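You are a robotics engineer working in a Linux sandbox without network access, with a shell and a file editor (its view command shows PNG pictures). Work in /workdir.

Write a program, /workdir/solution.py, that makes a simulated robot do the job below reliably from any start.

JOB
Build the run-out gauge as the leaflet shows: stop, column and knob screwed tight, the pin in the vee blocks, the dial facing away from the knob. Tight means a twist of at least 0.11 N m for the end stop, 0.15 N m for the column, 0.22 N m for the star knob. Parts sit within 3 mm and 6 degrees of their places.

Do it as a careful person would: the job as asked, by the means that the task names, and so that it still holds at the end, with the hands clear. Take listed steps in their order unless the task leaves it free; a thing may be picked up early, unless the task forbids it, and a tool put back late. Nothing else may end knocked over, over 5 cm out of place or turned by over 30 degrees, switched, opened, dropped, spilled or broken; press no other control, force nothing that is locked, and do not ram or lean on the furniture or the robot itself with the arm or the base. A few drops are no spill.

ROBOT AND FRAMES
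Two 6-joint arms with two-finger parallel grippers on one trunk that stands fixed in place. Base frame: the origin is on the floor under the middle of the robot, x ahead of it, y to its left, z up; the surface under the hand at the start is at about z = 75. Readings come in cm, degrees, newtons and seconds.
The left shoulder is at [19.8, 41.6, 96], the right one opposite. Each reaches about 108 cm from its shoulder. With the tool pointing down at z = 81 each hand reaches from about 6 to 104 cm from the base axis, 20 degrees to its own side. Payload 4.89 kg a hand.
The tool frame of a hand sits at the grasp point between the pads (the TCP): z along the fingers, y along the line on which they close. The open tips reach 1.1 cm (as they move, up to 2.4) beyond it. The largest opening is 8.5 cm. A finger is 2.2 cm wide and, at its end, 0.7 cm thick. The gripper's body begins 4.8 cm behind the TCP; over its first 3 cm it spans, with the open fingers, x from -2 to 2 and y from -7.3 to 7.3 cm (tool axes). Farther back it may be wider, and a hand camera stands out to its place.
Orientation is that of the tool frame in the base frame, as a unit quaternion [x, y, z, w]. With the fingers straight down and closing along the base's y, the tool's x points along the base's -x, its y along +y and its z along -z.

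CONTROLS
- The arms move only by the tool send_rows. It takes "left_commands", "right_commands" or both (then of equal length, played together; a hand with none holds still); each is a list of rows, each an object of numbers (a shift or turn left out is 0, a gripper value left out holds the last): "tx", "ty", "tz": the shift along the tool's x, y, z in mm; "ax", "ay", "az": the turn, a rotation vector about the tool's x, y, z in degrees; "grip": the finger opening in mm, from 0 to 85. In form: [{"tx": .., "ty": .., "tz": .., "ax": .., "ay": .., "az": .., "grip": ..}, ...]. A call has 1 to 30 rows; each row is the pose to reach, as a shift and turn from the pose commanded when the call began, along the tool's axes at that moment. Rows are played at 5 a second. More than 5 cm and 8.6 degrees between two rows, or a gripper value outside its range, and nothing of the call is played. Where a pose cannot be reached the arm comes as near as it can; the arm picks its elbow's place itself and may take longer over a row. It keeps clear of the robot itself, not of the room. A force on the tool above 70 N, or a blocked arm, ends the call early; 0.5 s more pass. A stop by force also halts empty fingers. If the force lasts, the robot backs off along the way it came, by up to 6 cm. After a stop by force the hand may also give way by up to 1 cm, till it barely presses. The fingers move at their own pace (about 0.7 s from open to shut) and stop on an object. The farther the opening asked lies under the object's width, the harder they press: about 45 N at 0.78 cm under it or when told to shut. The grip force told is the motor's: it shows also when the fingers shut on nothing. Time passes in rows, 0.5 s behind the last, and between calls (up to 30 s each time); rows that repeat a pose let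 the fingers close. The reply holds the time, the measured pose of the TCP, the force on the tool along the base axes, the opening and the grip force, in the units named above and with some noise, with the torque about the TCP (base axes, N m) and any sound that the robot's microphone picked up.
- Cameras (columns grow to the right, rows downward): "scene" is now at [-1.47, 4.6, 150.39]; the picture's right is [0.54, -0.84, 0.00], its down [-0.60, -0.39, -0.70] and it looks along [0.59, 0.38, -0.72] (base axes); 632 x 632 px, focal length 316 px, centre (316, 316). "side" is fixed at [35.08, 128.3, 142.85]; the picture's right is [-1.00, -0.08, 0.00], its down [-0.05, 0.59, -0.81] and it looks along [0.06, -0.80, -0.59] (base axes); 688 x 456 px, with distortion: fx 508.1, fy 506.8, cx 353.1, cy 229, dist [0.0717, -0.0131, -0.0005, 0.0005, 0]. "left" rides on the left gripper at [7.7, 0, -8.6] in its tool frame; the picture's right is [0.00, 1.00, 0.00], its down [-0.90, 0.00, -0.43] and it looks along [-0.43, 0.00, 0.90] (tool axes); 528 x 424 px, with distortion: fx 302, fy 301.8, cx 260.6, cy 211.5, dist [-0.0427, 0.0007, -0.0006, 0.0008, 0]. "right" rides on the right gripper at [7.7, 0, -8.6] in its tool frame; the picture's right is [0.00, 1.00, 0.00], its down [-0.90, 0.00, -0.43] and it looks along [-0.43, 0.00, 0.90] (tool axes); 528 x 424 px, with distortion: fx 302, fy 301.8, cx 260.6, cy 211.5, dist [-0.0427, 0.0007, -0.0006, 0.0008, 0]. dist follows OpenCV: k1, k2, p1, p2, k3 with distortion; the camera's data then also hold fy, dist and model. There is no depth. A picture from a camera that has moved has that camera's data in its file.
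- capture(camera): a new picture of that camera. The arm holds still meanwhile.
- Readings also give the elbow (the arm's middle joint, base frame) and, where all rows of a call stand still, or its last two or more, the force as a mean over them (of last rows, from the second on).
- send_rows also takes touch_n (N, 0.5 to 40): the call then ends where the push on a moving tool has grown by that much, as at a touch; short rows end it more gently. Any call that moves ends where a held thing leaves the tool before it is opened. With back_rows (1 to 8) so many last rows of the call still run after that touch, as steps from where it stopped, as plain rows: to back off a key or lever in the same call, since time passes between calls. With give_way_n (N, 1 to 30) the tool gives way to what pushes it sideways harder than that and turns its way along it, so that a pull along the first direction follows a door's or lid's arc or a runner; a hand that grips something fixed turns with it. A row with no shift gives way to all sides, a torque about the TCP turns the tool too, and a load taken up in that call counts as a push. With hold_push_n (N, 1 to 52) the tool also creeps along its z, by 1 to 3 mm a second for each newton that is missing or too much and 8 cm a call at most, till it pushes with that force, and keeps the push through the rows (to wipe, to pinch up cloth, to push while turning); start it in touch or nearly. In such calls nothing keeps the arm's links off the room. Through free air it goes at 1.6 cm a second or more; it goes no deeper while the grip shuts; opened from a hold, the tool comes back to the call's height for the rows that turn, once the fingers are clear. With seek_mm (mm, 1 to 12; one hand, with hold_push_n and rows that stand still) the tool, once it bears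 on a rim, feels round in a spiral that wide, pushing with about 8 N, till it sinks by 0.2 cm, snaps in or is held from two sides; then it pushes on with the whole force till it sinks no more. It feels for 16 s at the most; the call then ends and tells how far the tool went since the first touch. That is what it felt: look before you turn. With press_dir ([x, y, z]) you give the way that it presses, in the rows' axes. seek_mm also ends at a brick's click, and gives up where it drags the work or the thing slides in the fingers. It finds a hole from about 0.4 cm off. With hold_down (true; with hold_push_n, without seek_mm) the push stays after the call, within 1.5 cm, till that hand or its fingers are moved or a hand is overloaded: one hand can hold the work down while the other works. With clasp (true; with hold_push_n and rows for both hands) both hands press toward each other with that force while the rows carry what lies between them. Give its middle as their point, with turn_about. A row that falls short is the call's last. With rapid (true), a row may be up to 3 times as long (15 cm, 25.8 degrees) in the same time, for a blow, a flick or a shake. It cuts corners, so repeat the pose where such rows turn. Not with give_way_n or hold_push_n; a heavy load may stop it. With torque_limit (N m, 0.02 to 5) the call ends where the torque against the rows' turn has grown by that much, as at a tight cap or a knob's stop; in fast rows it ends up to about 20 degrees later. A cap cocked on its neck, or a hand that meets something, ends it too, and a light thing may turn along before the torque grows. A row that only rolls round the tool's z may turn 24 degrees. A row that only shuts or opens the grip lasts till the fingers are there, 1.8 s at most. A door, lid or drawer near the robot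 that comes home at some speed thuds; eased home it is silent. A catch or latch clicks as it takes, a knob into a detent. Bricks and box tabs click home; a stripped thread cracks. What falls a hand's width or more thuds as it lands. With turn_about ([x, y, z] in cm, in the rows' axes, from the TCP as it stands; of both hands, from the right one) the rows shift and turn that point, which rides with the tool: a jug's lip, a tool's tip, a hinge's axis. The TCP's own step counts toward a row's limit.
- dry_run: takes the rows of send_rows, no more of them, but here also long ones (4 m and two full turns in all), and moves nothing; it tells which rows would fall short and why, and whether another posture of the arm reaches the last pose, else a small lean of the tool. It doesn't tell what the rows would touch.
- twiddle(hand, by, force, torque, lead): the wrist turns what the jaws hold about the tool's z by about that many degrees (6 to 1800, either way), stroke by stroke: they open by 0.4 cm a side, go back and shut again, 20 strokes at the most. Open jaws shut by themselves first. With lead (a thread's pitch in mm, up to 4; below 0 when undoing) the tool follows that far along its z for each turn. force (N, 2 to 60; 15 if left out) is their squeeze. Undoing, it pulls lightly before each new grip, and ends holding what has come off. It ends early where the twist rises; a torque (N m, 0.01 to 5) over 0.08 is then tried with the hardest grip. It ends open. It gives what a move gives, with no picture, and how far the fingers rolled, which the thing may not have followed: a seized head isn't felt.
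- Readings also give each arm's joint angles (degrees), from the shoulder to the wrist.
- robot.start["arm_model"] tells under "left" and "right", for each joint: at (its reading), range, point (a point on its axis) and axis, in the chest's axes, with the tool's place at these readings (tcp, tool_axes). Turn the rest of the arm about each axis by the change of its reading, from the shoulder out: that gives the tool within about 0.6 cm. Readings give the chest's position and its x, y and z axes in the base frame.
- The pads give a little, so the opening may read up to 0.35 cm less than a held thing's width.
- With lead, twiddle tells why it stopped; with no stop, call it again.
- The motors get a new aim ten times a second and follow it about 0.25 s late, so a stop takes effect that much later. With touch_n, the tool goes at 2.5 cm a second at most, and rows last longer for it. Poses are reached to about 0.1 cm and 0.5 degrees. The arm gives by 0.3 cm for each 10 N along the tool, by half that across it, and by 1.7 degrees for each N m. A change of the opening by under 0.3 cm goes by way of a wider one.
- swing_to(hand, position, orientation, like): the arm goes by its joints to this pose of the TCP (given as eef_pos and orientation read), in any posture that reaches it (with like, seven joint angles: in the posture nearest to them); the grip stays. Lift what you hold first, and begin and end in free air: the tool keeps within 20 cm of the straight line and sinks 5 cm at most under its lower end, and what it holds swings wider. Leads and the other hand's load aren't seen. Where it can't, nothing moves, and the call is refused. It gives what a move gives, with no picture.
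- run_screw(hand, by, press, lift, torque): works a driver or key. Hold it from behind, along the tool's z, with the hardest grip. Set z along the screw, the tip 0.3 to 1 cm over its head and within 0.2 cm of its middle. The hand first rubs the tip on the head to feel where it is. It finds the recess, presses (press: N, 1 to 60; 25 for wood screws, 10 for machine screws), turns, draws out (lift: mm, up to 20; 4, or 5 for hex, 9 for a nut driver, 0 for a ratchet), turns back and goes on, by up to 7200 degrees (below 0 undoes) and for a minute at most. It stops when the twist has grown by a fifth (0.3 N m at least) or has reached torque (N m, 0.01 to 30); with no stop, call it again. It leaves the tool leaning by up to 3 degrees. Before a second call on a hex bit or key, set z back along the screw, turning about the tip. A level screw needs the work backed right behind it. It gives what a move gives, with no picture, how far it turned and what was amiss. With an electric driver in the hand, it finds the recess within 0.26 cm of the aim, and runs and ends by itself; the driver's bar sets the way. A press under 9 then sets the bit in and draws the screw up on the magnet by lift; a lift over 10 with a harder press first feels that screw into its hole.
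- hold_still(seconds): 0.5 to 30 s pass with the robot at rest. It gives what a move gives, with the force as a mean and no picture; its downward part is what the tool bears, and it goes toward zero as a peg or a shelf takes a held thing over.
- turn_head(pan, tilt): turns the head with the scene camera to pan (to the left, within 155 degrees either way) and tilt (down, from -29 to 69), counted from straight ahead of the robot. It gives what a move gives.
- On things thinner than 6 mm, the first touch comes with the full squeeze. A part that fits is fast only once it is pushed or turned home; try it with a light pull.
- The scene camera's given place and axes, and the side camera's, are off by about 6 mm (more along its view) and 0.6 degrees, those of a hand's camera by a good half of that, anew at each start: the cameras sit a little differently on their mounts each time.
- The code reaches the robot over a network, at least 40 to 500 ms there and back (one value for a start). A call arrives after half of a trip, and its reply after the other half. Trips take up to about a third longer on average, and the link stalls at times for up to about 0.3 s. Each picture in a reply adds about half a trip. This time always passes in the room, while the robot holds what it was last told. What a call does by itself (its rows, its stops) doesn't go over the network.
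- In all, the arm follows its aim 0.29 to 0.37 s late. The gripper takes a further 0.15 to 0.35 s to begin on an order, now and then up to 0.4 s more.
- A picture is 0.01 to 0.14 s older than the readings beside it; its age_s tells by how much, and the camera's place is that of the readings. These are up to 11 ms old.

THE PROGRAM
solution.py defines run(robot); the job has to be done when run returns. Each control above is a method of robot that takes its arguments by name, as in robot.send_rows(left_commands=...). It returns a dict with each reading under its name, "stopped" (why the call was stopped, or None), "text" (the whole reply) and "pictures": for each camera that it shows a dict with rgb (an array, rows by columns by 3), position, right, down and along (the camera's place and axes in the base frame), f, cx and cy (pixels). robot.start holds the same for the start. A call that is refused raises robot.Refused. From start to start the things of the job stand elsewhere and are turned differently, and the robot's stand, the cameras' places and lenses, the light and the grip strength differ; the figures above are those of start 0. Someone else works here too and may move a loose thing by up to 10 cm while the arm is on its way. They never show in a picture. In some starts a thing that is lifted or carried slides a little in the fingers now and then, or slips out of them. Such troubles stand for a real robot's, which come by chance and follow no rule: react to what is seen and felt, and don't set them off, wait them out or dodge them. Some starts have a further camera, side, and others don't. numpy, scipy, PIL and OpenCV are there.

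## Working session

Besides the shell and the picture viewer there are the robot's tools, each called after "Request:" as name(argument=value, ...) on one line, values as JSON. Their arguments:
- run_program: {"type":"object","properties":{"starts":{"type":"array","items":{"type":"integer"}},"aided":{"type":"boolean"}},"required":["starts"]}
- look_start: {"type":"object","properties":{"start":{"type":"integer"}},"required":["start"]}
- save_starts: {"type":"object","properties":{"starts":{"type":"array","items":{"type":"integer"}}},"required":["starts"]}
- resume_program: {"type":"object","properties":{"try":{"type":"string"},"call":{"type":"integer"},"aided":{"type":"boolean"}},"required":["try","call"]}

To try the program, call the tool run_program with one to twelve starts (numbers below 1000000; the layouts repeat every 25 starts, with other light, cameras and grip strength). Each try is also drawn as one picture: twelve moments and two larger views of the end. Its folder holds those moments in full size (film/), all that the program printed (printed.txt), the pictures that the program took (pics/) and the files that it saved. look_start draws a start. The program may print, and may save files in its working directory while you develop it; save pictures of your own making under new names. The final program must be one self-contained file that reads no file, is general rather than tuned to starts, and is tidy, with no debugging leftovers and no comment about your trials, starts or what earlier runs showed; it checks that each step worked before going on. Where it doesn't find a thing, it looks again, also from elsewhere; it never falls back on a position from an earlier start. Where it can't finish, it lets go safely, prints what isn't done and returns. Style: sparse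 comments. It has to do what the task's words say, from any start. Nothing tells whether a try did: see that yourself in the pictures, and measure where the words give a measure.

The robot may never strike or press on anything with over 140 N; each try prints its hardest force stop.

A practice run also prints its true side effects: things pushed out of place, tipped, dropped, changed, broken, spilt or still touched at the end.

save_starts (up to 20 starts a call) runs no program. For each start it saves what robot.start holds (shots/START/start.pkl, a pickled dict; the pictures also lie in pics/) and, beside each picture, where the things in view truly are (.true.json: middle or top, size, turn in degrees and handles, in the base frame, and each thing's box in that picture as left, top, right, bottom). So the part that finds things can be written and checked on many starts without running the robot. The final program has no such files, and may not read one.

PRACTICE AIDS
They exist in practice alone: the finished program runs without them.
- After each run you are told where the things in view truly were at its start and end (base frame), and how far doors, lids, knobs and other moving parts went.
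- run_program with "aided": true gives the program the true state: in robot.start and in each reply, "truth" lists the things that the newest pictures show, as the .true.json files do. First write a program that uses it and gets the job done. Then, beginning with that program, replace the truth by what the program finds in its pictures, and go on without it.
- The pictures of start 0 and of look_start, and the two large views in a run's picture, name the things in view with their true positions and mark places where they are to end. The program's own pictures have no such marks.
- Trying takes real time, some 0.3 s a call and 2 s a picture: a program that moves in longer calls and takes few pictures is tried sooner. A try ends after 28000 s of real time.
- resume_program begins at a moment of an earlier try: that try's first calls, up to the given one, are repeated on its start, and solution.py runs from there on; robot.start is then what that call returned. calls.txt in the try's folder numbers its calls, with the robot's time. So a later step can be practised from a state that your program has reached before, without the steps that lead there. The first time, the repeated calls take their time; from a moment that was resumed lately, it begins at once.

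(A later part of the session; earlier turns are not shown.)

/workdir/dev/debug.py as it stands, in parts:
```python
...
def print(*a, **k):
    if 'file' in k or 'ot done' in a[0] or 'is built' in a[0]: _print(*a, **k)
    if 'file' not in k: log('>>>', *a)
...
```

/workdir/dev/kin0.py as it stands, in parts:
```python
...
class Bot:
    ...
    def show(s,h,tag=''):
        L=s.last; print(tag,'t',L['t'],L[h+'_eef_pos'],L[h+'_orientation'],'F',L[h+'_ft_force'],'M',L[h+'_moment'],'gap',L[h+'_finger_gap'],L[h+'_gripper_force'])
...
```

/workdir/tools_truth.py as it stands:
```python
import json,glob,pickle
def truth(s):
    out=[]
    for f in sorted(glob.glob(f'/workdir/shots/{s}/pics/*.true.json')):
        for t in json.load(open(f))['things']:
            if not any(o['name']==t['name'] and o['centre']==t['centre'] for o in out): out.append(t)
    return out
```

```bash
cd /workdir && cat src/p6_finder.py
```

```text
# ---------------------------------------------------------------- finding things

SURVEY = (-30, -39), (0, -41), (28, -39), (28, -16), (0, -20), (-32, -16)
ROUND_THE_BASE = ((0, 0, 65, 38), (-4, 0, 65, 20), (3, -80, 65, 20), (-4, -150, 65, 20), (0, -50, 45, 20),
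                  (-2, 0, 80, 20), (0, 50, 45, 20), (3, 90, 65, 20), (-4, 140, 65, 20), (0, 90, 65, 32))


def best_of(found):
    return max(found, key=lambda f: f[0], default=(0, None))


class Finder(Bench):
    def __init__(self, robot):
        super().__init__(robot)
        self.patch = None

    def survey(self):
        """Finds the leaflet, the base, the holder and as many parts as a first round of views shows."""
        for hand in self.hands:
            hand.line(raised(hand.pose, PARKED[2, 3] - hand.pose[2, 3]), 4)
            self.drive(hand, self.way(hand, drawn_in(hand.side, hand.pose)) or [[hand.pose] * 2])
            self.park(hand)
        self.find_leaflet()
        L = self.leaflet.pose
        hand = self.hands_for(apply(L, [0, -30, 0]))[0]
        views = [self.look_at(hand, apply(L, [x, y, 0]), 38, yaw=heading(L[:3, 1]) - x / 2 * (y > -30), lean=8)
                 for x, y in SURVEY]
        views = [view for view in views if view]
        self.recognise(self.leaflet, views, 8)
        self.find_edges(views)
        if not self.hunt(self.base, views):
            raise Trouble('the base was not found')
        all_views = self.calibrate(hand, views)
        self.recognise(self.leaflet, views, 2)
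        if not self.find_holder(all_views):
            raise Trouble('the parts holder was not found')
        self.find_parts(all_views)
        for part in self.parts:
            if part.pose is None:
                self.hunt(part, views)
        self.patch = Delaunay([thing.pose[:2, 3] for thing in self.known()])

    def find_leaflet(self):
        pan, tilt = self.rig.now['head pan, tilt']
        for turn in (0, 25, -25, 50, -50):
            if turn:
                self.rig.call('turn_head', pan=pan + turn, tilt=tilt)
            views = [View(self.rig.picture('scene'))]
            sights, rest = self.sights(views), self.leaflet.rests[0]
            spots = promising(sights, LEAFLET, 'print', rest, disc((62, 15), 70, 1.2))
            poses = [T for _, T in search(sights, LEAFLET, 'print', self.leaflet.headings(rest), spots, 1.2)]
            poses += [refine(sights, LEAFLET, T, (6, 4, 3, 2), (3, 3, 10, 1.5)) for T in poses]
            score, pose = best_of((rate(sights, LEAFLET, 'print', T)[0], T) for T in poses)
            if score > LIKELY:
                self.leaflet.pose = raised(pose, TABLE - pose[2, 3])
                return self.find_edges(views)
        raise Trouble('the leaflet was not found')

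    def find_edges(self, views):
        """The table's front and right edges as (normal, offset); one that doesn't show is taken to be far out."""
        L, sights = self.leaflet.pose, self.sights(views)
        for name, middle, outward in (('front', (0, -38, 0), -L[:3, 1]), ('right', (24, -17, 0), L[:3, 0])):
            unseen = self.edges.get(name, (outward, apply(L, middle) @ outward + 24))
            self.edges[name] = table_edge(sights, apply(L, middle), outward, np.arange(0, 36, .3)) or unseen

    def calibrate(self, hand, earlier=()):
        """Finds how a hand's camera sits on its mount, and the base's exact pose, from views round the base."""
        B = self.base.pose
        views = [self.look_at(hand, apply(B, [0, y, DECK]), dist, yaw=heading(B[:3, 3] - hand.root) + turn,
                              elevation=elevation, of=self.base) for y, turn, elevation, dist in ROUND_THE_BASE]
        views = [view for view in (*earlier, *views) if view]
        sights = self.sights(views, self.base)

        def scene(x):
            for view in views:
                view.remount(hand.mount @ nudge(x[3:]))
            return [(view, depths, BASE, B @ slide(*x[:3])) for view, depths in sights]

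        x = fit(scene, [1, 1, 3, .4, .4, .4, .5, .5, .5], (12, 8, 6, 4, 3, 2, 2))
        if len(views) < 3 or rate(sights, BASE, 'green', scene(x)[0][3])[0] < LIKELY:
            self.follow_base([view for view, *_ in scene(0 * x)[:3]], 12)
            raise Trouble(f'the {hand.side} camera could not be checked against the base')
        hand.mount, hand.calibrated = hand.mount @ nudge(x[3:]), True
        self.move_base(B @ slide(*x[:3]))
        return views

    def move_base(self, pose):
        for part in self.parts:
            if part.fitted:
                part.pose = pose @ inv(self.base.pose) @ part.pose
        self.base.pose = pose

    def follow_base(self, views, radius):
        """Corrects the base's pose if the views clearly show it elsewhere; false if they don't show it at all."""
        old_score = rate(self.sights(views, self.base), BASE, 'green', self.base.pose, least_seen=.15)[0]
        score, pose = self.nearby(self.base, views, radius)
        if score > max(old_score + .08, SEEN):
            self.move_base(pose)
        return max(score, old_score) > SEEN

    def find_holder(self, views=()):
        """The rod stands in the holder and the washer lies on its rib, which tells its ends apart."""
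        views = self.hunt(self.holder, views)
        if not views:
            return False
        parts = [part for part in self.loose() if part.home is not None]

        def evidence(H):
            self.holder.pose = H
            sights = self.sights(views)
            poses = [sharpen(sights, part.shape, part.tint, H @ part.home, .4, 0) for part in parts]
            return np.array([rate(sights, part.shape, part.tint, T)[0] for part, T in zip(parts, poses)])

        ends = self.holder.pose, refine(self.sights(views, self.holder), HOLDER, self.holder.pose @ spin(180))
        for part, score in zip(parts, evidence(max(ends, key=lambda H: evidence(H).sum()))):
            if score > SEEN or (part.pose is None and part.last_seen is None):
                part.pose, part.last_seen = self.holder.pose @ part.home, None
        return True

    def find_parts(self, views):
        """Each spot goes to the kind of part that explains it best."""
        spots, sights, found = self.table_spots(.5), self.sights(views), []
        spots = spots[(spots[:, 2] == TABLE) & ~self.by_leaflet(spots)]
        for part in {part.name: part for part in self.parts if part.pose is None}.values():
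            near = promising(sights, part.shape, part.tint, part.rests[0], spots)
            found += [(*f, part.name) for f in search(sights, part.shape, part.tint, part.headings(part.rests[0]), near, .5)]
        for score, pose, name in sorted(found, key=lambda f: -f[0] * (.55 if f[2] == 'setting pin' else 1)):
            part = next((part for part in self.parts if part.name == name and part.pose is None), None)
            if part and score > LIKELY and not self.clashes(part, pose):
                part.pose = pose

    def by_leaflet(self, points, half_width=22):
        return (abs(apply(inv(self.leaflet.pose), points)[..., :2]) < [half_width, 10.5]).all(-1)

    def clashes(self, thing, pose, *without):
        """The things that would be in the way of one at this pose."""
        def overlap(other):
            T = inv(raised(pose, .3)) @ other.pose
            return -min(thing.shape.gap_to(apply(T, other.shape.cloud)), other.shape.gap_to(apply(inv(T), thing.shape.cloud)))

        return [other for other in self.known(thing, *without) if overlap(other) > .2]

    def table_spots(self, step, margin=1.5, sought=None):
        """Grid points on the table, lifted onto the base, the holder or the leaflet's foot, and more on top of the arm."""
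        spots = apply(self.leaflet.pose, np.mgrid[-58:60:step, -60:14:step, 0:1].reshape(3, -1).T)
        spots = spots[~self.by_leaflet(spots, 13.5)]
        for normal, offset in self.edges.values():
            spots = spots[spots @ normal < offset - margin]
        for thing, size, height in ((self.leaflet, (21, 9.5), .3), (self.base, (7.5, 8.5), DECK), (self.holder, (8.5, 2.8), 4.6)):
            if thing.pose is not None and thing is not sought:
                spots[(abs(apply(inv(thing.pose), spots)[:, :2]) < size).all(1), 2] += height
        arm = self.part('gauge arm')
        if arm.pose is not None and sought in self.parts and sought is not arm:
            spots = np.r_[spots, apply(arm.pose, np.mgrid[-1.4:1.5:step, -6.9:7:step, 1.2:1.3].reshape(3, -1).T)]
        return spots

    def sweep(self, thing, views, spots, step, rests):
        """Likely poses, as (score, pose), for a thing that rests on one of the spots."""
        sights, found = self.sights(views, thing), []
        for rest in rests:
            near = promising(sights, thing.shape, thing.tint, rest, spots)
            found += search(sights, thing.shape, thing.tint, thing.headings(rest), near, step, keep=4)
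        if thing in self.parts and thing.last_seen is not None and best_of(self.credible(thing, found))[0] < SURE:
            found += self.leaning(thing, sights, found)
        return self.credible(thing, found)

    def credible(self, thing, found):
        return [(score * self.credit(thing, T), T) for score, T in found if not self.clashes(thing, T, *self.loose())]

    def leaning(self, part, sights, found):
        """Poses in which a fallen part leans on something, worked out from the best poses that have it lie flat."""
        cloud = self.cloud(part)

        def room(T):
            return part.shape.gap_to(apply(inv(T), cloud))

        seeds = [T for score, T in sorted(found, key=lambda f: -f[0]) if score > .1 and room(T) < 1.5][:4]
        return [(.8 * score, T) for seed in seeds for support in {TABLE, round(part.shape.lowest(seed), 1)}
                for score, T in propped(sights, part.shape, part.tint, seed, support) if room(T) < .6]

    def credit(self, thing, pose):
        """A find counts for less among the edges of the leaflet or the base's rim, and where a closer look has shown nothing."""
        centre = apply(pose, thing.shape.centre)
        doubts = self.by_leaflet(centre) + sum(level_gap(centre, spot) < 1.5 for spot in thing.empty_spots)
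        if thing.tint == 'steel' and centre[2] > TABLE + DECK:
            doubts += 2 * (-1.2 < max(abs(apply(inv(self.base.pose), centre)[:2]) - [7.5, 8.5]) < .5)
        return .75 ** doubts

    def nearby(self, thing, views, radius, rest=None):
        """The best score and pose, in any heading, close to where a thing is thought to be."""
        step, rests = max(.25, radius / 12), thing.headings(raised(thing.pose, -TABLE) if rest is None else rest)
        rests = [T for T in rests if turn_between(T, thing.pose) < thing.sway]
        spots, sights = disc(apply(thing.pose, thing.shape.centre), radius, step), self.sights(views, thing)
        barred = {t for t in self.known() if t is self.base or t.name == thing.name} - set(self.clashes(thing, thing.pose))
        pose = refine(sights, thing.shape, thing.pose)
        found = [(rate(sights, thing.shape, thing.tint, pose)[0], pose)] + search(sights, thing.shape, thing.tint, rests, spots, step, 4)
        pose = best_of((score * (1 + exposure(sights, thing.shape, T)), T) for score, T in found
                       if barred.isdisjoint(self.clashes(thing, T)))[1]
        return (0 if pose is None else rate(sights, thing.shape, thing.tint, pose, least_seen=.15)[0]), pose

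    def recognise(self, thing, views, radius=1.2, least=None):
        """Corrects a thing's pose; false if it is not there."""
        score, pose = self.nearby(thing, views, radius)
        if thing in self.parts and score < (SURE if thing.pose[2, 2] > .9 or thing.shape is PIN else 1):
            support = thing.shape.lowest(thing.pose) - TABLE
            rests = [raised(rest, support - thing.shape.lowest(rest)) for rest in thing.rests]
            other = best_of(self.nearby(thing, views, radius + thing.shape.radius * (score < SURE), rest) for rest in rests)
            score, pose = other if other[0] > max(score + .08, 1.5 * LIKELY) else (score, pose)
        if score < (least or thing.least):
            return False
        thing.pose = self.endways(thing, pose, views, thing.pose[:3, 2])
        return True

    def confirm(self, part, views, least=SEEN):
        """The exact pose of a part that is thought to be on its seat, or None if it is not there."""
        sights, centre = self.sights(views, part), apply(part.pose, part.shape.centre)
        poses = [about(centre, spin(a)) @ part.pose for a in (range(-30, 31, 6) if part.period in (60, 360) else [0])]
        pose = max(poses, key=lambda T: rate(sights, part.shape, part.tint, T, slack=.15)[0])
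        poses = [refine(sights, part.shape, pose, sigma=(.1, .1, 5))]
        if part.mate:
            poses += [sharpen(sights, part.shape, part.tint, T, .5, 12) for T in (part.pose, pose)]
        score, pose = best_of((rate(sights, part.shape, part.tint, T, least_seen=.15)[0], T) for T in poses)
        if score < (LIKELY if part.shape is DIAL else least):
            return None
        return self.endways(part, pose, views, pose[:3, 2]) if part.shape is DIAL else pose

    def endways(self, thing, pose, views, direction):
        """The pose of a lying cylinder or a vee block, pointing this way unless its notch shows at the other end."""
        if thing.shape is VEE:
            reverse = pose @ about(VEE.centre, spin(180, Y))
            return reverse if sum(view.contrast(VEE, reverse, pose) for view in views) > 2 else pose
        if thing.notch is None or abs(pose[2, 2]) > .5 or (thing.shape is DIAL and pose[2, 1] < .9):
            return pose
        reverse = about(apply(pose, thing.shape.centre), spin(180)) @ pose
        kept, other = sorted((pose, reverse), key=lambda T: -T[:3, 2] @ direction)
        radius = thing.shape.corners[:, 0].max()
        marks = np.array([[view.roughness(T, radius, thing.notch.height) for T in (kept, other)] for view in views])
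        here, there = marks[np.isfinite(marks).all(1)].sum(0)
        return other if there > 1.5 * here + thing.notch.faint else kept

    def hunt(self, thing, views=()):
        """Looks for a thing in these views and in new ones. Returns the closer views that confirmed it, if any."""
        rests = thing.rests[:1] if thing.last_seen is None else thing.rests
        origin = apply(self.leaflet.pose, [0, -22, 0]) if thing.last_seen is None else thing.last_seen
        if thing.last_seen is not None and (closer := self.inspect(thing, origin, rests)):
            return closer
        step = 1 if thing.shape.radius > 8 else .5
        spots = self.table_spots(step, sought=thing)
        for view in chain(views, self.roam(origin, views)):
            for _ in range(3):
                score, pose = best_of(self.sweep(thing, [view], spots, step, rests))
                if score < SEEN:
                    break
                centre = apply(pose, thing.shape.centre)
                if closer := self.inspect(thing, centre, rests):
                    return closer
                spots = spots[level_gap(spots, centre) > 3]
        return None

    def recover(self, part):
        """Looks for a part that is not where it was thought to be."""
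        if part.home is not None and (part.last_seen is None or level_gap(part.last_seen, self.holder.pose[:3, 3]) < 10):
            self.holder.last_seen = self.holder.pose[:3, 3]
            if self.find_holder() and part.last_seen is None:
                return True
        if self.hunt(part):
            return True
        doubted, part.empty_spots = part.empty_spots, []
        return bool(doubted and self.hunt(part))

    def inspect(self, thing, point, rests):
        """Looks at a point from two sides; if the thing is thereabouts, notes its pose and returns the views."""
        large = thing.shape.radius > 8
        step = 1 if large else .35
        spots = self.table_spots(step, sought=thing)
        point = spots[level_gap(spots, point).argmin()] + Z
        if self.near_seat(thing, point):
            point[2] = (point[2] + apply(self.seat_of(thing), thing.shape.centre)[2]) / 2
        views = [self.look_anyhow(point, 30 if large else 22, turn, lean=3, of=thing) for turn in (40, -40)]
        views = [view for view in views if view]
        if not large and level_gap(point, self.base.pose[:3, 3]) < 11:
            self.follow_base(views, 4)
            spots = self.table_spots(step, sought=thing)
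        found = self.sweep(thing, views, spots[level_gap(spots, point) < 11.5], step, rests)
        if self.near_seat(thing, point):
            found.append(self.over_seat(thing, views))
        for score, pose in sorted(found, key=lambda f: -f[0]):
            if score < max(LIKELY, .8 * thing.least):
                break
            rivals = [] if large else [part for part in self.clashes(thing, pose) if part in self.loose()]
            if not any(part.name == thing.name or self.nearby(part, views, 1)[0] > score for part in rivals):
                for part in rivals:
                    part.pose, part.last_seen = None, part.pose[:3, 3]
                thing.pose, thing.last_seen = self.endways(thing, pose, views, pose[:3, 2]), None
                return views
        return None

    def near_seat(self, thing, point):
        return thing in self.parts and level_gap(point, self.seat_of(thing)[:3, 3]) < 4

    def over_seat(self, part, views):
        """The best score and pose for a part that is in its place or caught above it."""
        sights, found = self.sights(views, part), []
        aside = disc((0, 0), .55 if part.mate else 0, .17) * [1, 1, 0]
        lifts = (np.outer(np.arange(0, part.entry + .1, .1), Z)[:, None] + aside).reshape(-1, 3)
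        for T in [self.seat_of(part) @ S for S in part.turns[:24 if part.period else 1]]:
            scores = rate(sights, part.shape, part.tint, T, lifts, .12)
            found.append((scores.max(), shifted(T, lifts[scores.argmax()])))
        pose = refine(sights, part.shape, best_of(found)[1], sigma=(.1, .1, 5))
        return .8 * rate(sights, part.shape, part.tint, pose)[0], pose

    def roam(self, origin, views):
        """New views, outward from a point: of what has not been shown yet, from changing sides, and then of all again."""
        spots = self.table_spots(2, 3)
        spots = spots[cKDTree(self.cloud()).query(spots + 1.5 * Z)[0] > 1.1]
        unseen = ~np.any([np.zeros(len(spots), bool)] + [self.covers(view, spots) for view in views], axis=0)
        for turn in (0, 70, -70, 35):
            left = unseen | (turn == 35)
            for _ in range(14):
                if not left.any():
                    break
                crowd = cKDTree(spots[left]).query_ball_point(spots[left], 8, return_length=True)
                target = spots[left][(level_gap(spots[left], origin) - crowd / 3).argmin()]
                left &= level_gap(spots, target) > 7
                view = self.look_anyhow(target, 30, turn, lean=6)
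                if view:
                    hidden = ~self.covers(view, spots)
                    left, unseen = left & hidden, unseen & hidden
                    yield view

    def covers(self, view, spots):
        """Which spots a view shows large enough, with room round them."""
        depths = view.depths(self.known())
        shown = [view.shows(spots + Z + 1.3 * way, depths) for way in (X, Y, -X, -Y)]
        return (np.sum(shown, axis=0) > 2) & (norm(spots - view.eye, axis=1) < 50)

    def look_anyhow(self, target, dist, turn, **wishes):
        for hand in self.hands_for(target):
            view = self.look_at(hand, target, dist, yaw=heading(target - hand.root) + turn, **wishes)
            if view:
                return view
        return None
```

Request:
run_program(starts=[112,124])

```text
start 112: the program ran to its end; ended at 3639 s after 1654 calls; force stops 1, the hardest at 70 N; side effects: none; picture: runs/029_start112/film.png
truly, at the start (base frame, cm): gauge base middle [50.3, 42.3, 76.8], turned 40.0 degrees; vee block middle [38.7, 67.6, 77.1], turned -32.0 degrees; vee block middle [47.5, 76.7, 77.1], turned 26.0 degrees; setting pin middle [30.7, 66.4, 75.6], turned -12.0 degrees; guide rod middle [52.7, 12.7, 79.6], turned -88.0 degrees; thick spacer middle [35.9, 41.1, 75.7], turned 87.0 degrees; thin spacer middle [61.8, 2.8, 75.5], turned -180.0 degrees; gauge arm middle [60.0, 60.4, 75.6], turned -65.0 degrees; washer middle [52.9, 7.9, 80.4], turned -88.0 degrees; stem bush middle [59.4, 19.4, 76.0], turned 24.0 degrees; dial indicator middle [51.0, 21.6, 75.8], turned 63.0 degrees; end stop middle [36.0, 75.7, 77.1], turned -139.0 degrees; column middle [41.7, 20.8, 79.1], turned 86.0 degrees; star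 knob middle [32.2, 28.2, 76.3], turned 85.0 degrees; parts holder middle [52.9, 7.2, 77.6], turned -88.0 degrees; leaflet middle [74.7, 32.4, 88.3], turned -92.0 degrees
truly, at the end (base frame, cm): gauge base middle [49.9, 42.4, 76.8], turned 39.0 degrees; vee block middle [54.3, 39.7, 78.4], turned -141.0 degrees; vee block middle [51.7, 37.6, 78.4], turned 39.0 degrees; setting pin middle [53.0, 38.7, 80.5], turned 129.0 degrees; guide rod middle [45.6, 47.3, 81.7], turned -13.0 degrees; thick spacer middle [48.9, 43.7, 81.3], turned 82.0 degrees; thin spacer middle [48.9, 43.7, 82.4], turned -125.0 degrees; gauge arm middle [49.6, 42.9, 83.6], turned 43.0 degrees; washer middle [46.3, 46.3, 77.7], turned 53.0 degrees; stem bush middle [59.4, 19.4, 76.0], turned 24.0 degrees; dial indicator middle [51.0, 21.6, 75.8], turned 63.0 degrees; end stop middle [50.3, 36.4, 79.6], turned -170.0 degrees; column middle [48.9, 43.7, 81.7], turned 114.0 degrees; star knob middle [32.2, 28.2, 76.3], turned 85.0 degrees
With the end stop: stopped in row 9 (left hand): the held thing left the tool; the commanded pose is now the measured one.
The end stop is in place.
The column is in place.
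The guide rod is in place.
The vee block is in place.
The vee block is in place.
With the setting pin: it is no longer where it was.
With the setting pin: there is no room to work on it.
With the setting pin: there is no room to work on it.
With the setting pin: it is no longer where it was.
The setting pin is in place.
The thick spacer is in place.
The thin spacer is in place.
The gauge arm is in place.
With the washer: stopped in row 16 (left hand): the held thing left the tool; the commanded pose is now the measured one.
With the washer: the fingers shut on nothing.
With the washer: it is no longer where it was.
With the washer: there is no room to work on it.
With the washer: there is no room to work on it.
With the washer: stopped in row 4 (left hand): the held thing left the tool; the commanded pose is now the measured one.
Setting down the washer: stopped in row 5 (left hand): the held thing left the tool; the commanded pose is now the measured one.
With the washer: it is no longer where it was.
With the washer: stopped in row 22 (left hand): the force on the tool passed its limit at 70 N (the readings are from after the stop); the commanded pose is now the measured one.
Stopped: the washer could not be fitted.
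Not done: washer, star knob, stem bush, dial indicator

start 124: the program ran to its end; ended at 1362 s after 521 calls; force stops 0; side effects: none; picture: runs/029_start124/film.png
truly, at the start (base frame, cm): gauge base middle [75.3, -22.1, 76.8], turned 51.0 degrees; vee block middle [82.4, 18.1, 77.1], turned -70.0 degrees; vee block middle [98.9, 10.0, 77.1], turned -44.0 degrees; setting pin middle [80.3, 4.4, 75.6], turned -29.0 degrees; guide rod middle [56.1, -21.9, 79.6], turned -125.0 degrees; thick spacer middle [70.6, -34.3, 75.7], turned -6.0 degrees; thin spacer middle [49.8, -41.3, 75.5], turned -84.0 degrees; gauge arm middle [89.3, -4.9, 75.6], turned -84.0 degrees; washer middle [53.4, -25.8, 80.4], turned -125.0 degrees; stem bush middle [58.0, -40.3, 76.0], turned 173.0 degrees; dial indicator middle [51.7, -14.1, 75.8], turned 148.0 degrees; end stop middle [56.4, -4.8, 77.1], turned -130.0 degrees; column middle [96.9, 20.1, 79.1], turned 117.0 degrees; star knob middle [63.4, 4.3, 76.3], turned 99.0 degrees; parts holder middle [53.0, -26.4, 77.6], turned -125.0 degrees
truly, at the end (base frame, cm): gauge base middle [75.3, -22.1, 76.8], turned 51.0 degrees; vee block middle [80.1, -23.8, 78.4], turned -129.0 degrees; vee block middle [78.0, -26.5, 78.4], turned -129.0 degrees; setting pin middle [79.1, -25.1, 80.5], turned 141.0 degrees; guide rod middle [70.6, -18.4, 80.6], turned -116.0 degrees; thick spacer middle [74.0, -21.1, 81.3], turned 18.0 degrees; thin spacer middle [73.9, -21.1, 82.5], turned -76.0 degrees; gauge arm middle [74.8, -21.8, 83.6], turned 52.0 degrees; washer middle [73.9, -21.1, 84.4], turned 120.0 degrees; stem bush middle [79.0, -25.1, 84.0], turned -161.0 degrees; dial indicator middle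 [79.0, -25.1, 85.7], turned 51.0 degrees; end stop middle [76.9, -27.9, 79.6], turned -148.0 degrees; column middle [74.0, -21.1, 81.7], turned 71.0 degrees; star knob middle [74.0, -21.1, 85.9], turned 38.0 degrees
The end stop is in place.
The column is in place.
The guide rod is in place.
The vee block is in place.
The vee block is in place.
The setting pin is in place.
The thick spacer is in place.
The thin spacer is in place.
The gauge arm is in place.
The washer is in place.
The star knob is in place.
The stem bush is in place.
The dial indicator is in place.
The dial indicator needs another go.
The dial indicator is in place.
The gauge is built.
```

View /workdir/runs/029_start112/film.png

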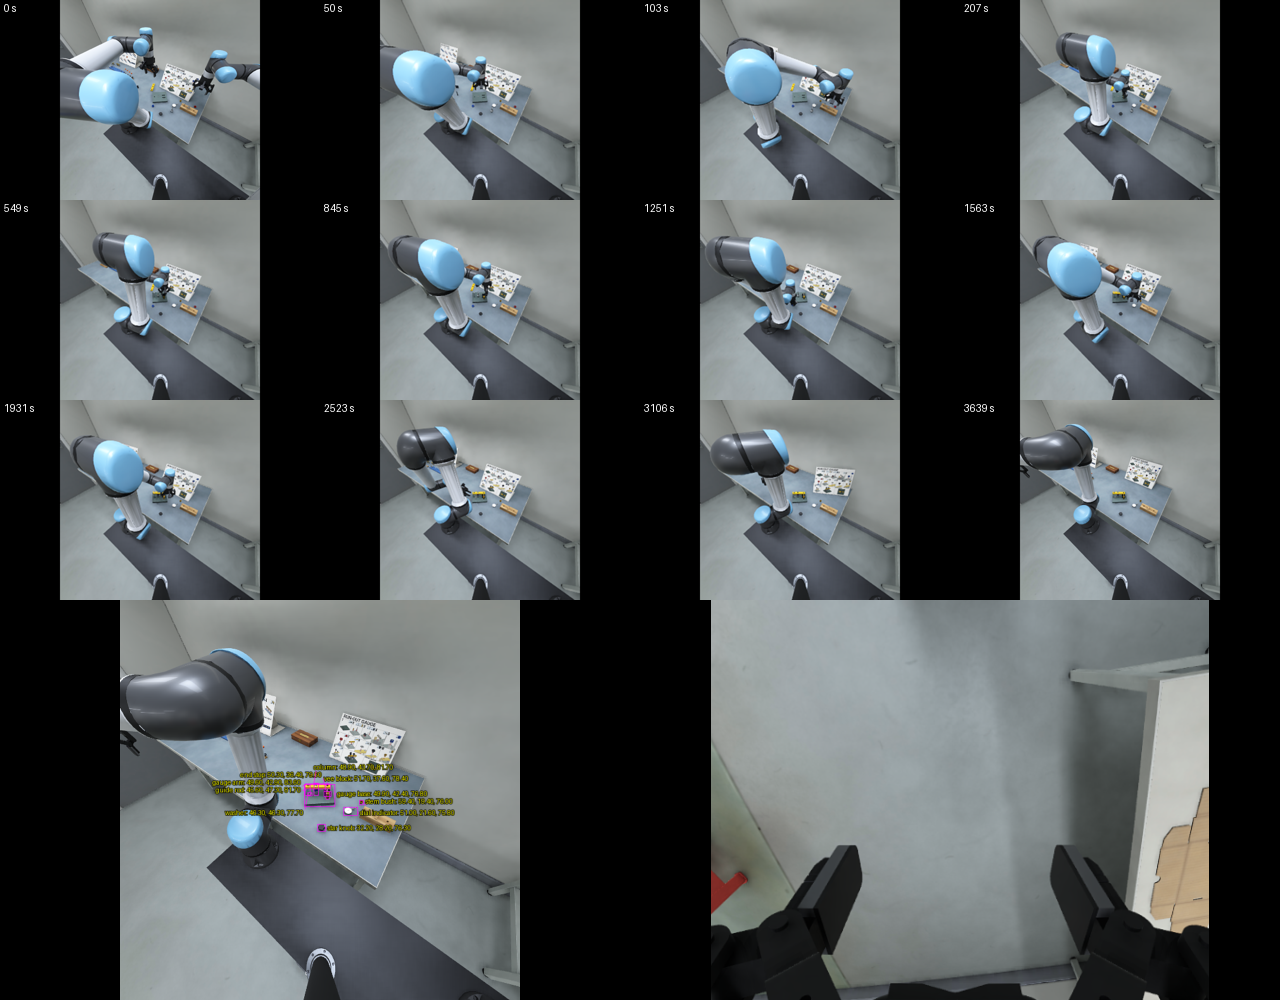

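```bash
cd /workdir && ls runs/029_start112 && ls runs/029_start112/pics | wc -l && ls runs/029_start112/pics | tail -5 && head -c 1500 runs/029_start112/calls.txt && echo && grep -n -i "stop\|left the" runs/029_start112/calls.txt | head -40; cat dev/debug.py; cat dev/show.py; cat dev/lib.py
```

```text
calls.txt
film
film.png
pics
printed.txt
solution.py
938
992_left.png
995_left.json
995_left.png
998_left.json
998_left.png
1 1.1 s send_rows
2 2.7 s send_rows
3 7.5 s send_rows
4 8.8 s send_rows
5 11.0 s send_rows
6 17.5 s send_rows
7 18.7 s hold_still
8 18.8 s capture
9 24.2 s send_rows
10 25.4 s hold_still
11 25.6 s capture
12 28.3 s send_rows
13 29.5 s hold_still
14 29.7 s capture
15 32.4 s send_rows
16 33.6 s hold_still
17 33.8 s capture
18 36.1 s send_rows
19 37.3 s hold_still
20 37.4 s capture
21 39.8 s send_rows
22 41.0 s hold_still
23 41.1 s capture
24 43.7 s send_rows
25 44.9 s hold_still
26 45.1 s capture
27 49.9 s send_rows
28 51.0 s hold_still
29 51.2 s capture
30 54.4 s send_rows
31 55.5 s hold_still
32 55.7 s capture
33 58.8 s send_rows
34 60.0 s hold_still
35 60.2 s capture
36 62.8 s send_rows
37 63.9 s hold_still
38 64.1 s capture
39 67.3 s send_rows
40 68.5 s hold_still
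41 68.6 s capture
42 71.6 s send_rows
43 72.8 s hold_still
44 72.9 s capture
45 76.7 s send_rows
46 77.9 s hold_still
47 78.1 s capture
48 80.6 s send_rows
49 81.8 s hold_still
50 82.0 s capture
51 84.6 s send_rows
52 85.7 s hold_still
53 85.9 s capture
54 88.3 s send_rows
55 89.5 s hold_still
56 89.6 s capture
57 92.2 s send_rows
58 93.4 s hold_still
59 93.5 s capture
60 96.1 s send_rows
61 97.3 s hold_still
62 97.5 s capture
63 102.6 s send_rows
64 103.7 s hold_still
65 103.9 s capture
66 107.1 s send_rows
67 108.3 s hold_still
68 108.5 s capture
69 128.6 s send_rows
70 129.8 s hold_still
71 130.0 s capture
72 133.2 s send_rows
73 134.3 s hold_still
74 134.5 s capture
75 139.8 s send_rows
76 140.9 s hold_still
7
# ---- development logging
import pickle, time, traceback
np.set_printoptions(suppress=True, precision=2, linewidth=200)
_log = open('log.txt', 'w'); _S = {'n': 0, 'rig': None, 'f': None, 'calls': 0, 'cpu': time.process_time()}
def log(*a):
    t = _S['rig'].now.get('t', 0) if _S['rig'] else 0
    print('%4d %6.0f' % (_S['calls'], t), *a, file=_log, flush=True)
def _p(T):
    return None if T is None else '(%.2f %.2f %.2f y%.1f t%.1f)' % (*T[:3, 3], heading(T[:3, 0]), angle_between(T[:3, 2], Z))
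def _wrap(cls, name, before=None, after=None):
    old = getattr(cls, name)
    def new(self, *a, **k):
        c = before(self, *a, **k) if before else None
        r = old(self, *a, **k)
        if after: after(self, c, r, *a, **k)
        return r
    setattr(cls, name, new)
def _truth(name, near):
    L = [t for t in _S.get('truth', []) if t['name'].endswith(name)]
    if not L or near is None: return ''
    t = min(L, key=lambda t: norm(np.subtract(t['centre'], near)))
    return 'TRUE c%s z%s y%.0f t%.0f d%s' % (t['centre'], t['foot_top_z'], t['yaw'], t['tilt'], near - t['centre'])
def _call(self, c, r, control, **k):
    _S['rig'] = self; _S['calls'] += 1
    if control == 'capture': _S['truth'] = r.get('truth', [])
    opts = {a: (np.round(b, 2).tolist() if a == 'press_dir' else b) for a, b in k.items() if 'commands' not in a}
    if r.get('stopped') or control == 'twiddle' or any(a in k for a in ('touch_n', 'seek_mm', 'torque_limit', 'hold_push_n')):
        s = k.get('hand') or ('left' if 'left_commands' in k else 'right')
        log('   ', control, opts, '|', (r.get('stopped') or '').split('; the comm')[0].replace('the force on the tool changed by as much as was asked', 'TOUCH').replace(' hand)', ')').replace('stopped in ', ''), '| pos', r[s + '_eef_pos'], 'F', r[s + '_ft_force'], 'M', r[s + '_moment'], 'gap', r[s + '_finger_gap'])
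        if control == 'twiddle' or 'seek_mm' in k: log('      TEXT', ' '.join(l for l in r['text'].split('\n') if not l.startswith(('left_', 'right_', 'chest', 'head', 't:', 'truth', 'stopped', 'left joints', 'right joints')))[:300])
    elif 'sound' in r.get('text', '').lower() or 'thud' in r.get('text', '').lower():
        log('    SOUND', [l for l in r['text'].split('\n') if 'ound' in l or 'thud' in l][:2])
_wrap(Rig, 'call', None, _call)
_wrap(View, '__init__', lambda s, picture, tool=None, gap=None, *a: _S.update(picture=picture, gap=gap))
def _look(self, c, v, hand):
    _S['n'] += 1; v.n = _S['n']
    pic = dict(_S['picture']); pic['rgb'] = cv2.imencode('.png', pic['rgb'])[1]
    pickle.dump((pic, v.tool, _S['gap'], hand.mount, [(t.name, t.pose, getattr(t, 'fitted', 0)) for t in [self.base, self.holder, self.leaflet] + self.parts],
                 _S.get('truth'), v.table, hand.side, hand.part and hand.part.name, self.edges), open('v%03d.pkl' % v.n, 'wb'))
    log('  view', v.n, hand.side, _p(v.tool))
_wrap(Bench, 'look', None, _look)
def _near(self, c, r, thing, views, radius, rest=None):
    sc, T = r
    log('  nearby', thing.name, 'r', radius, 'score %.2f %.2f' % (sc, 0 if T is None else rate(self.sights(views, thing), thing.shape, thing.tint, T, least_seen=.15)[0]), _p(c), '->', _p(T), _truth(thing.name, None if T is None else apply(T, thing.shape.centre)))
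_wrap(Finder, 'nearby', lambda s, t, *a: t.pose, _near)
_wrap(Finder, 'sweep', None, lambda s, c, r, thing, views, *a: log('  sweep', thing.name, [getattr(v, 'n', 0) for v in views], ['%.2f %s' % (a, _p(b)) for a, b in sorted(r, key=lambda f: -f[0])[:3]]))
_wrap(Finder, 'over_seat', None, lambda s, c, r, thing, views: log('  over_seat', thing.name, '%.2f' % r[0], _p(r[1])))
_wrap(Finder, 'inspect', None, lambda s, c, r, thing, point, rests: log('  inspect', thing.name, point, bool(r), _p(thing.pose)))
_wrap(Fitter, 'check_base', None, lambda s, c, r, hand, view: log('  base score %.2f' % rate(s.sights([view], s.base), BASE, 'green', s.base.pose, least_seen=.05)[0], 'exposure %.2f' % exposure(s.sights([view], s.base), BASE, s.base.pose), r))
_wrap(Finder, 'calibrate', None, lambda s, c, r, hand, *a: log('CAL', hand.side, len(r), hand.mount[:3, 3], rotvec(hand.mount[:3, :3]), _p(s.base.pose)))
_wrap(Finder, 'survey', None, lambda s, c, r: [log('FOUND', t.name, _p(t.pose)) for t in [s.base, s.holder, s.leaflet] + s.parts])
_wrap(Finder, 'move_base', lambda s, T: log('  base', _p(s.base.pose), '->', _p(T)))
_wrap(Fitter, 'fit_part', lambda s, p: log('==== PART', p.name, _p(p.pose), 'seat', _p(s.seat_of(p)), 'cpu %.0f' % (time.process_time() - _S['cpu'])))
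def _choose(s, c, r, part):
    pl = r[0]
    log('  plan', pl.hand.side, 'grip', [g is pl.grip for g in part.grips + [part.foot]].index(True), 'tilt %.0f' % angle_between(pl.pick[:3, 2], -Z), _p(pl.pick), 'seat' if r[1] else 'STOPOVER', _p(pl.target))
_wrap(Planner, 'choose', None, _choose)
_wrap(Fitter, 'take', None, lambda s, c, r, part, plan: log('  took', part.name, 'gap %.2f' % plan.hand.gap, 'F', plan.hand.reading('ft_force'), 'grip', plan.hand.reading('gripper_force')))
def _load(s, c, r, hand, view, *a):
    d = inv(c) @ hand.grasp
    log('  load', apply(hand.grasp, hand.grip.point) - apply(c, hand.grip.point), 'turn %.1f' % turn_between(c, hand.grasp), 'gap %.2f' % hand.gap,
        'score %.2f' % rate(s.sights([view], hand.part), hand.part.shape, hand.part.tint, view.tool @ hand.grasp)[0],
        _truth(hand.part.name, apply(view.tool @ hand.grasp, hand.part.shape.centre)))
_wrap(Fitter, 'check_load', lambda s, h, *a: h.grasp, _load)
_wrap(Fitter, 'lower', None, lambda s, c, r, hand, h: log('  lowered', _p(hand.pose @ hand.grasp), 'short %.2f' % (hand.pose[2, 3] - h - 1.3)))
_wrap(Fitter, 'feel_in', None, lambda s, c, r, *a: log('  felt %.2f' % r))
_wrap(Fitter, 'check_mate', lambda s, m, v: m.pose, lambda s, c, r, m, v: log('  mate', _p(c), '->', _p(m.pose), _truth(m.name, apply(m.pose, m.shape.centre))))
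_wrap(Fitter, 'insert', None, lambda s, c, r, hand, turn: log('  inserted', _p(hand.pose @ hand.grasp), 'seat', _p(s.seat_of(hand.part))))
def _conf(s, c, r, part, views, *a):
    log('  confirm', part.name, [v.n for v in views], 'score %.2f' % (rate(s.sights(views, part), part.shape, part.tint, part.pose if r is None else r, least_seen=.15)[0]), _p(part.pose), '->', _p(r), _truth(part.name, apply(part.pose if r is None else r, part.shape.centre)))
_wrap(Finder, 'confirm', None, _conf)
_wrap(Planner, 'plan_stroke', None, lambda s, c, r, part, *a: log('  stroke', r[0].hand.side, 'tilt %.0f' % angle_between(r[0].pick[:3, 2], -Z), _p(r[0].pick), '->', _p(r[0].target)))
_wrap(Fitter, 'review', lambda s: log('==== REVIEW'), lambda s, c, r: log('  review', r, s.dial_error(s.parts[-1]) if s.parts[-1].pose is not None else ''))
_print = print
def print(*a, **k):
    if 'file' in k or 'ot done' in a[0] or 'is built' in a[0]: _print(*a, **k)
    if 'file' not in k: log('>>>', *a)
_run = run
def run(robot):
    import sys, linecache
    hit, M, me = set(), sys.monitoring, _run.__code__.co_filename
    def line(code, n):
        if code.co_filename == me: hit.add(n)
        return M.DISABLE
    try: M.use_tool_id(4, 'cov'); M.register_callback(4, M.events.LINE, line); M.set_events(4, M.events.LINE); M.restart_events()
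    except Exception as e: log('no coverage', e)
    try: _run(robot)
    except Exception:
        log(traceback.format_exc()); _print('EXCEPTION', traceback.format_exc()[-200:])
    pickle.dump(hit, open('cov.pkl', 'wb'))
    log('END cpu %.0f' % (time.process_time() - _S['cpu']))
# show.py RUN n n n ... [-z] : views with overlays of the believed poses
exec(open('/workdir/dev/lib.py').read())
run_=sys.argv[1]; ns=[int(a) for a in sys.argv[2:] if a[0]!='-']; ims=[]
for n in ns:
    v=lv(glob.glob(f'/workdir/runs/*{run_}/v{n:03d}.pkl')[0]); f=bench_at(v)
    z='-z' in sys.argv; k=3 if z else 1 if len(ns)>4 else 2
    im=overlay(v,[] if '-r' in sys.argv else [(t.shape,t.pose) for t in f.known(f.leaflet)],k,flip=False)
    if z: im=im[90*k:350*k,130*k:390*k]
    im=np.ascontiguousarray(im[::-1,::-1]); cv2.putText(im,str(n),(5,20),0,.7,(255,255,0),2); ims.append(im)
c=min(len(ims),3 if len(ns)>4 else 2)
while len(ims)%c: ims.append(0*ims[0])
cv2.imwrite('/workdir/pics/show.png',np.vstack([np.hstack(ims[i:i+c]) for i in range(0,len(ims),c)])[...,::-1])
import glob,pickle,time,sys,json
sys.path[:0]=['/workdir','/workdir/dev']
for _p in sorted(glob.glob('/workdir/src/p*.py')): exec(compile(open(_p).read(),_p,'exec'))
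from tools_truth import truth
from vw import sheet
np.set_printoptions(suppress=True,precision=2,linewidth=160)
def lv(f,mount=np.eye(4)):
    d=pickle.load(open(f,'rb'))
    if d[0]['rgb'].ndim<3: d[0]['rgb']=cv2.imdecode(d[0]['rgb'],1)
    v=View(*d[:3],d[3] if len(d)>3 else mount)
    if len(d)>4: v.things,v.truth,v.table,v.side,v.held,v.edges=d[4:10]
    return v
def bench_at(v):
    class R: start={}
    f=Fitter(R); f.edges=v.edges if isinstance(v.edges,dict) else dict(zip(('front','right'),v.edges))
    for t,(n,P,fit_) in zip([f.base,f.holder,f.leaflet]+f.parts,v.things): t.pose=P; t.fitted=fit_
    return f
def overlay(v,items,scale=2,crop=None,flip=True):
    im=cv2.resize(v.rgb.astype(np.uint8),None,fx=scale,fy=scale,interpolation=cv2.INTER_CUBIC); D=v.depths([]); A=[]
    for shape,T in items:
        i,uv,n=v.outline(shape,T,D); A.append(uv)
        for p in (uv+.5)*scale-.5: cv2.circle(im,(int(round(p[0])),int(round(p[1]))),1 if scale>3 else 0,(255,0,255),-1)
    if crop and len(np.vstack(A)):
        A=np.vstack(A); lo=np.maximum((A.min(0)-crop)*scale,0).astype(int); hi=((A.max(0)+crop)*scale).astype(int); im=im[lo[1]:hi[1],lo[0]:hi[0]]
    return np.ascontiguousarray(im[::-1,::-1]) if flip and v.tool is not None else im
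def tpose(t):
    T=raised(slide(*t['centre'][:2],t['yaw']),t['foot_top_z'][0])
    if t['name']=='dial indicator': T=T@frame([0,1.65,0])
    if t['name']=='setting pin': T=T@frame([0,0,.6],rot(X,90))
    return T
def yaw(T): return heading(T[:3,0])
```

```bash
cd /workdir && cat > dev/pics.py <<'E'
# pics.py RUN first last [every] : contact sheet of a run's pictures by call number
import sys,glob,cv2,numpy as np,os
run_,a,b=sys.argv[1],int(sys.argv[2]),int(sys.argv[3]); ev=int(sys.argv[4]) if len(sys.argv)>4 else 1
fs=sorted((int(os.path.basename(f).split('_')[0]),f) for f in glob.glob(f'/workdir/runs/*{run_}/pics/*.png'))
fs=[(n,f) for n,f in fs if a<=n<=b][::ev]
c=2 if len(fs)<=4 else 3 if len(fs)<=9 else 5 if len(fs)<=25 else 8
w=1600//c if c>3 else 528; h=int(w*424/528); ims=[]
for n,f in fs:
    im=cv2.resize(cv2.imread(f)[::-1,::-1],(w,h),interpolation=cv2.INTER_AREA); im=np.ascontiguousarray(im)
    cv2.putText(im,str(n),(3,16),0,.55,(0,255,255),2); ims.append(im)
while len(ims)%c: ims.append(0*ims[0])
cv2.imwrite('/workdir/pics/show.png',np.vstack([np.hstack(ims[i:i+c]) for i in range(0,len(ims),c)]))
print(len(fs))
E
python3 dev/pics.py 029_start112 0 2000 6; ls -l --time-style=full-iso runs/029_start112/pics/{008_scene,998_left}.png runs/029_start112/printed.txt runs/029_start124/printed.txt; cat runs/029_start112/pics/998_left.json; tail -3 runs/029_start112/calls.txt
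```

```text
79
-rw-r--r-- 1 agent agent 252889 1970-01-01 00:00:00.000000000 +0000 runs/029_start112/pics/998_left.png
-rw-r--r-- 1 agent agent   1466 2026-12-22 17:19:43.825727515 +0000 runs/029_start112/printed.txt
-rw-r--r-- 1 agent agent    445 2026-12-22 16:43:20.590677230 +0000 runs/029_start124/printed.txt
{"position": [38.62, 39.03, 98.36], "right": [-0.7058, 0.7085, -0.0007], "down": [0.6259, 0.624, 0.4679], "along": [0.3319, 0.3297, -0.8838], "f": 302.0, "cx": 260.6, "cy": 211.5, "fy": 301.8, "dist": [-0.0427, 0.0007, -0.0006, 0.0008, 0], "model": "radial", "age_s": 0.044}1652 3630.5 s send_rows
1653 3637.8 s send_rows
1654 3638.7 s send_rowsls: cannot access 'runs/029_start112/pics/008_scene.png': No such file or directory
```

View /workdir/pics/show.png

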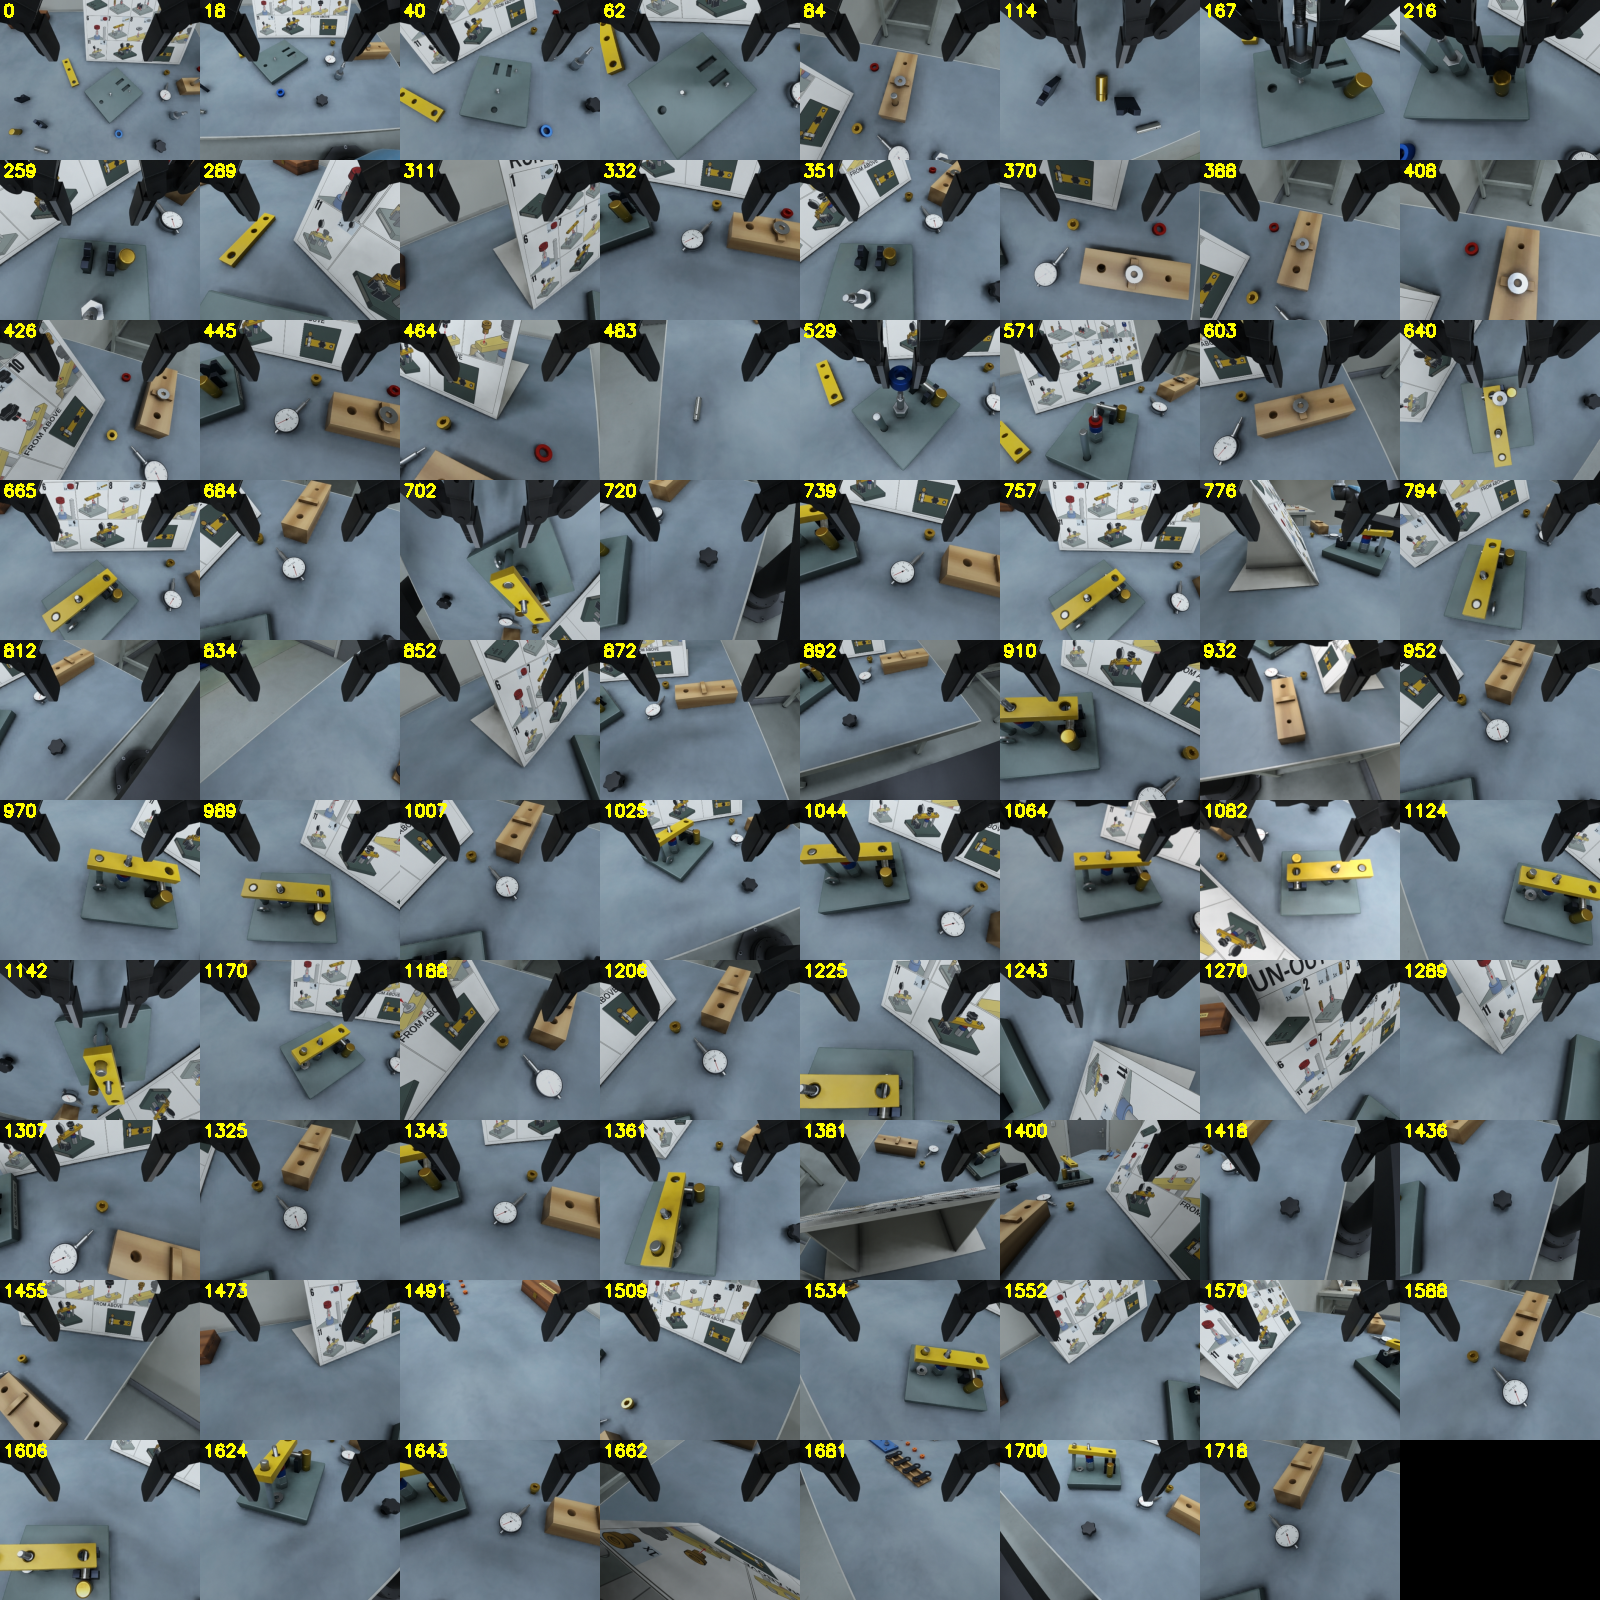

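```bash
cd /workdir && python3 dev/pics.py 029_start112 600 705 1 && cp pics/show.png pics/a.png && python3 dev/pics.py 029_start112 222 290 1 && cp pics/show.png pics/b.png
```

```text
26
12
```

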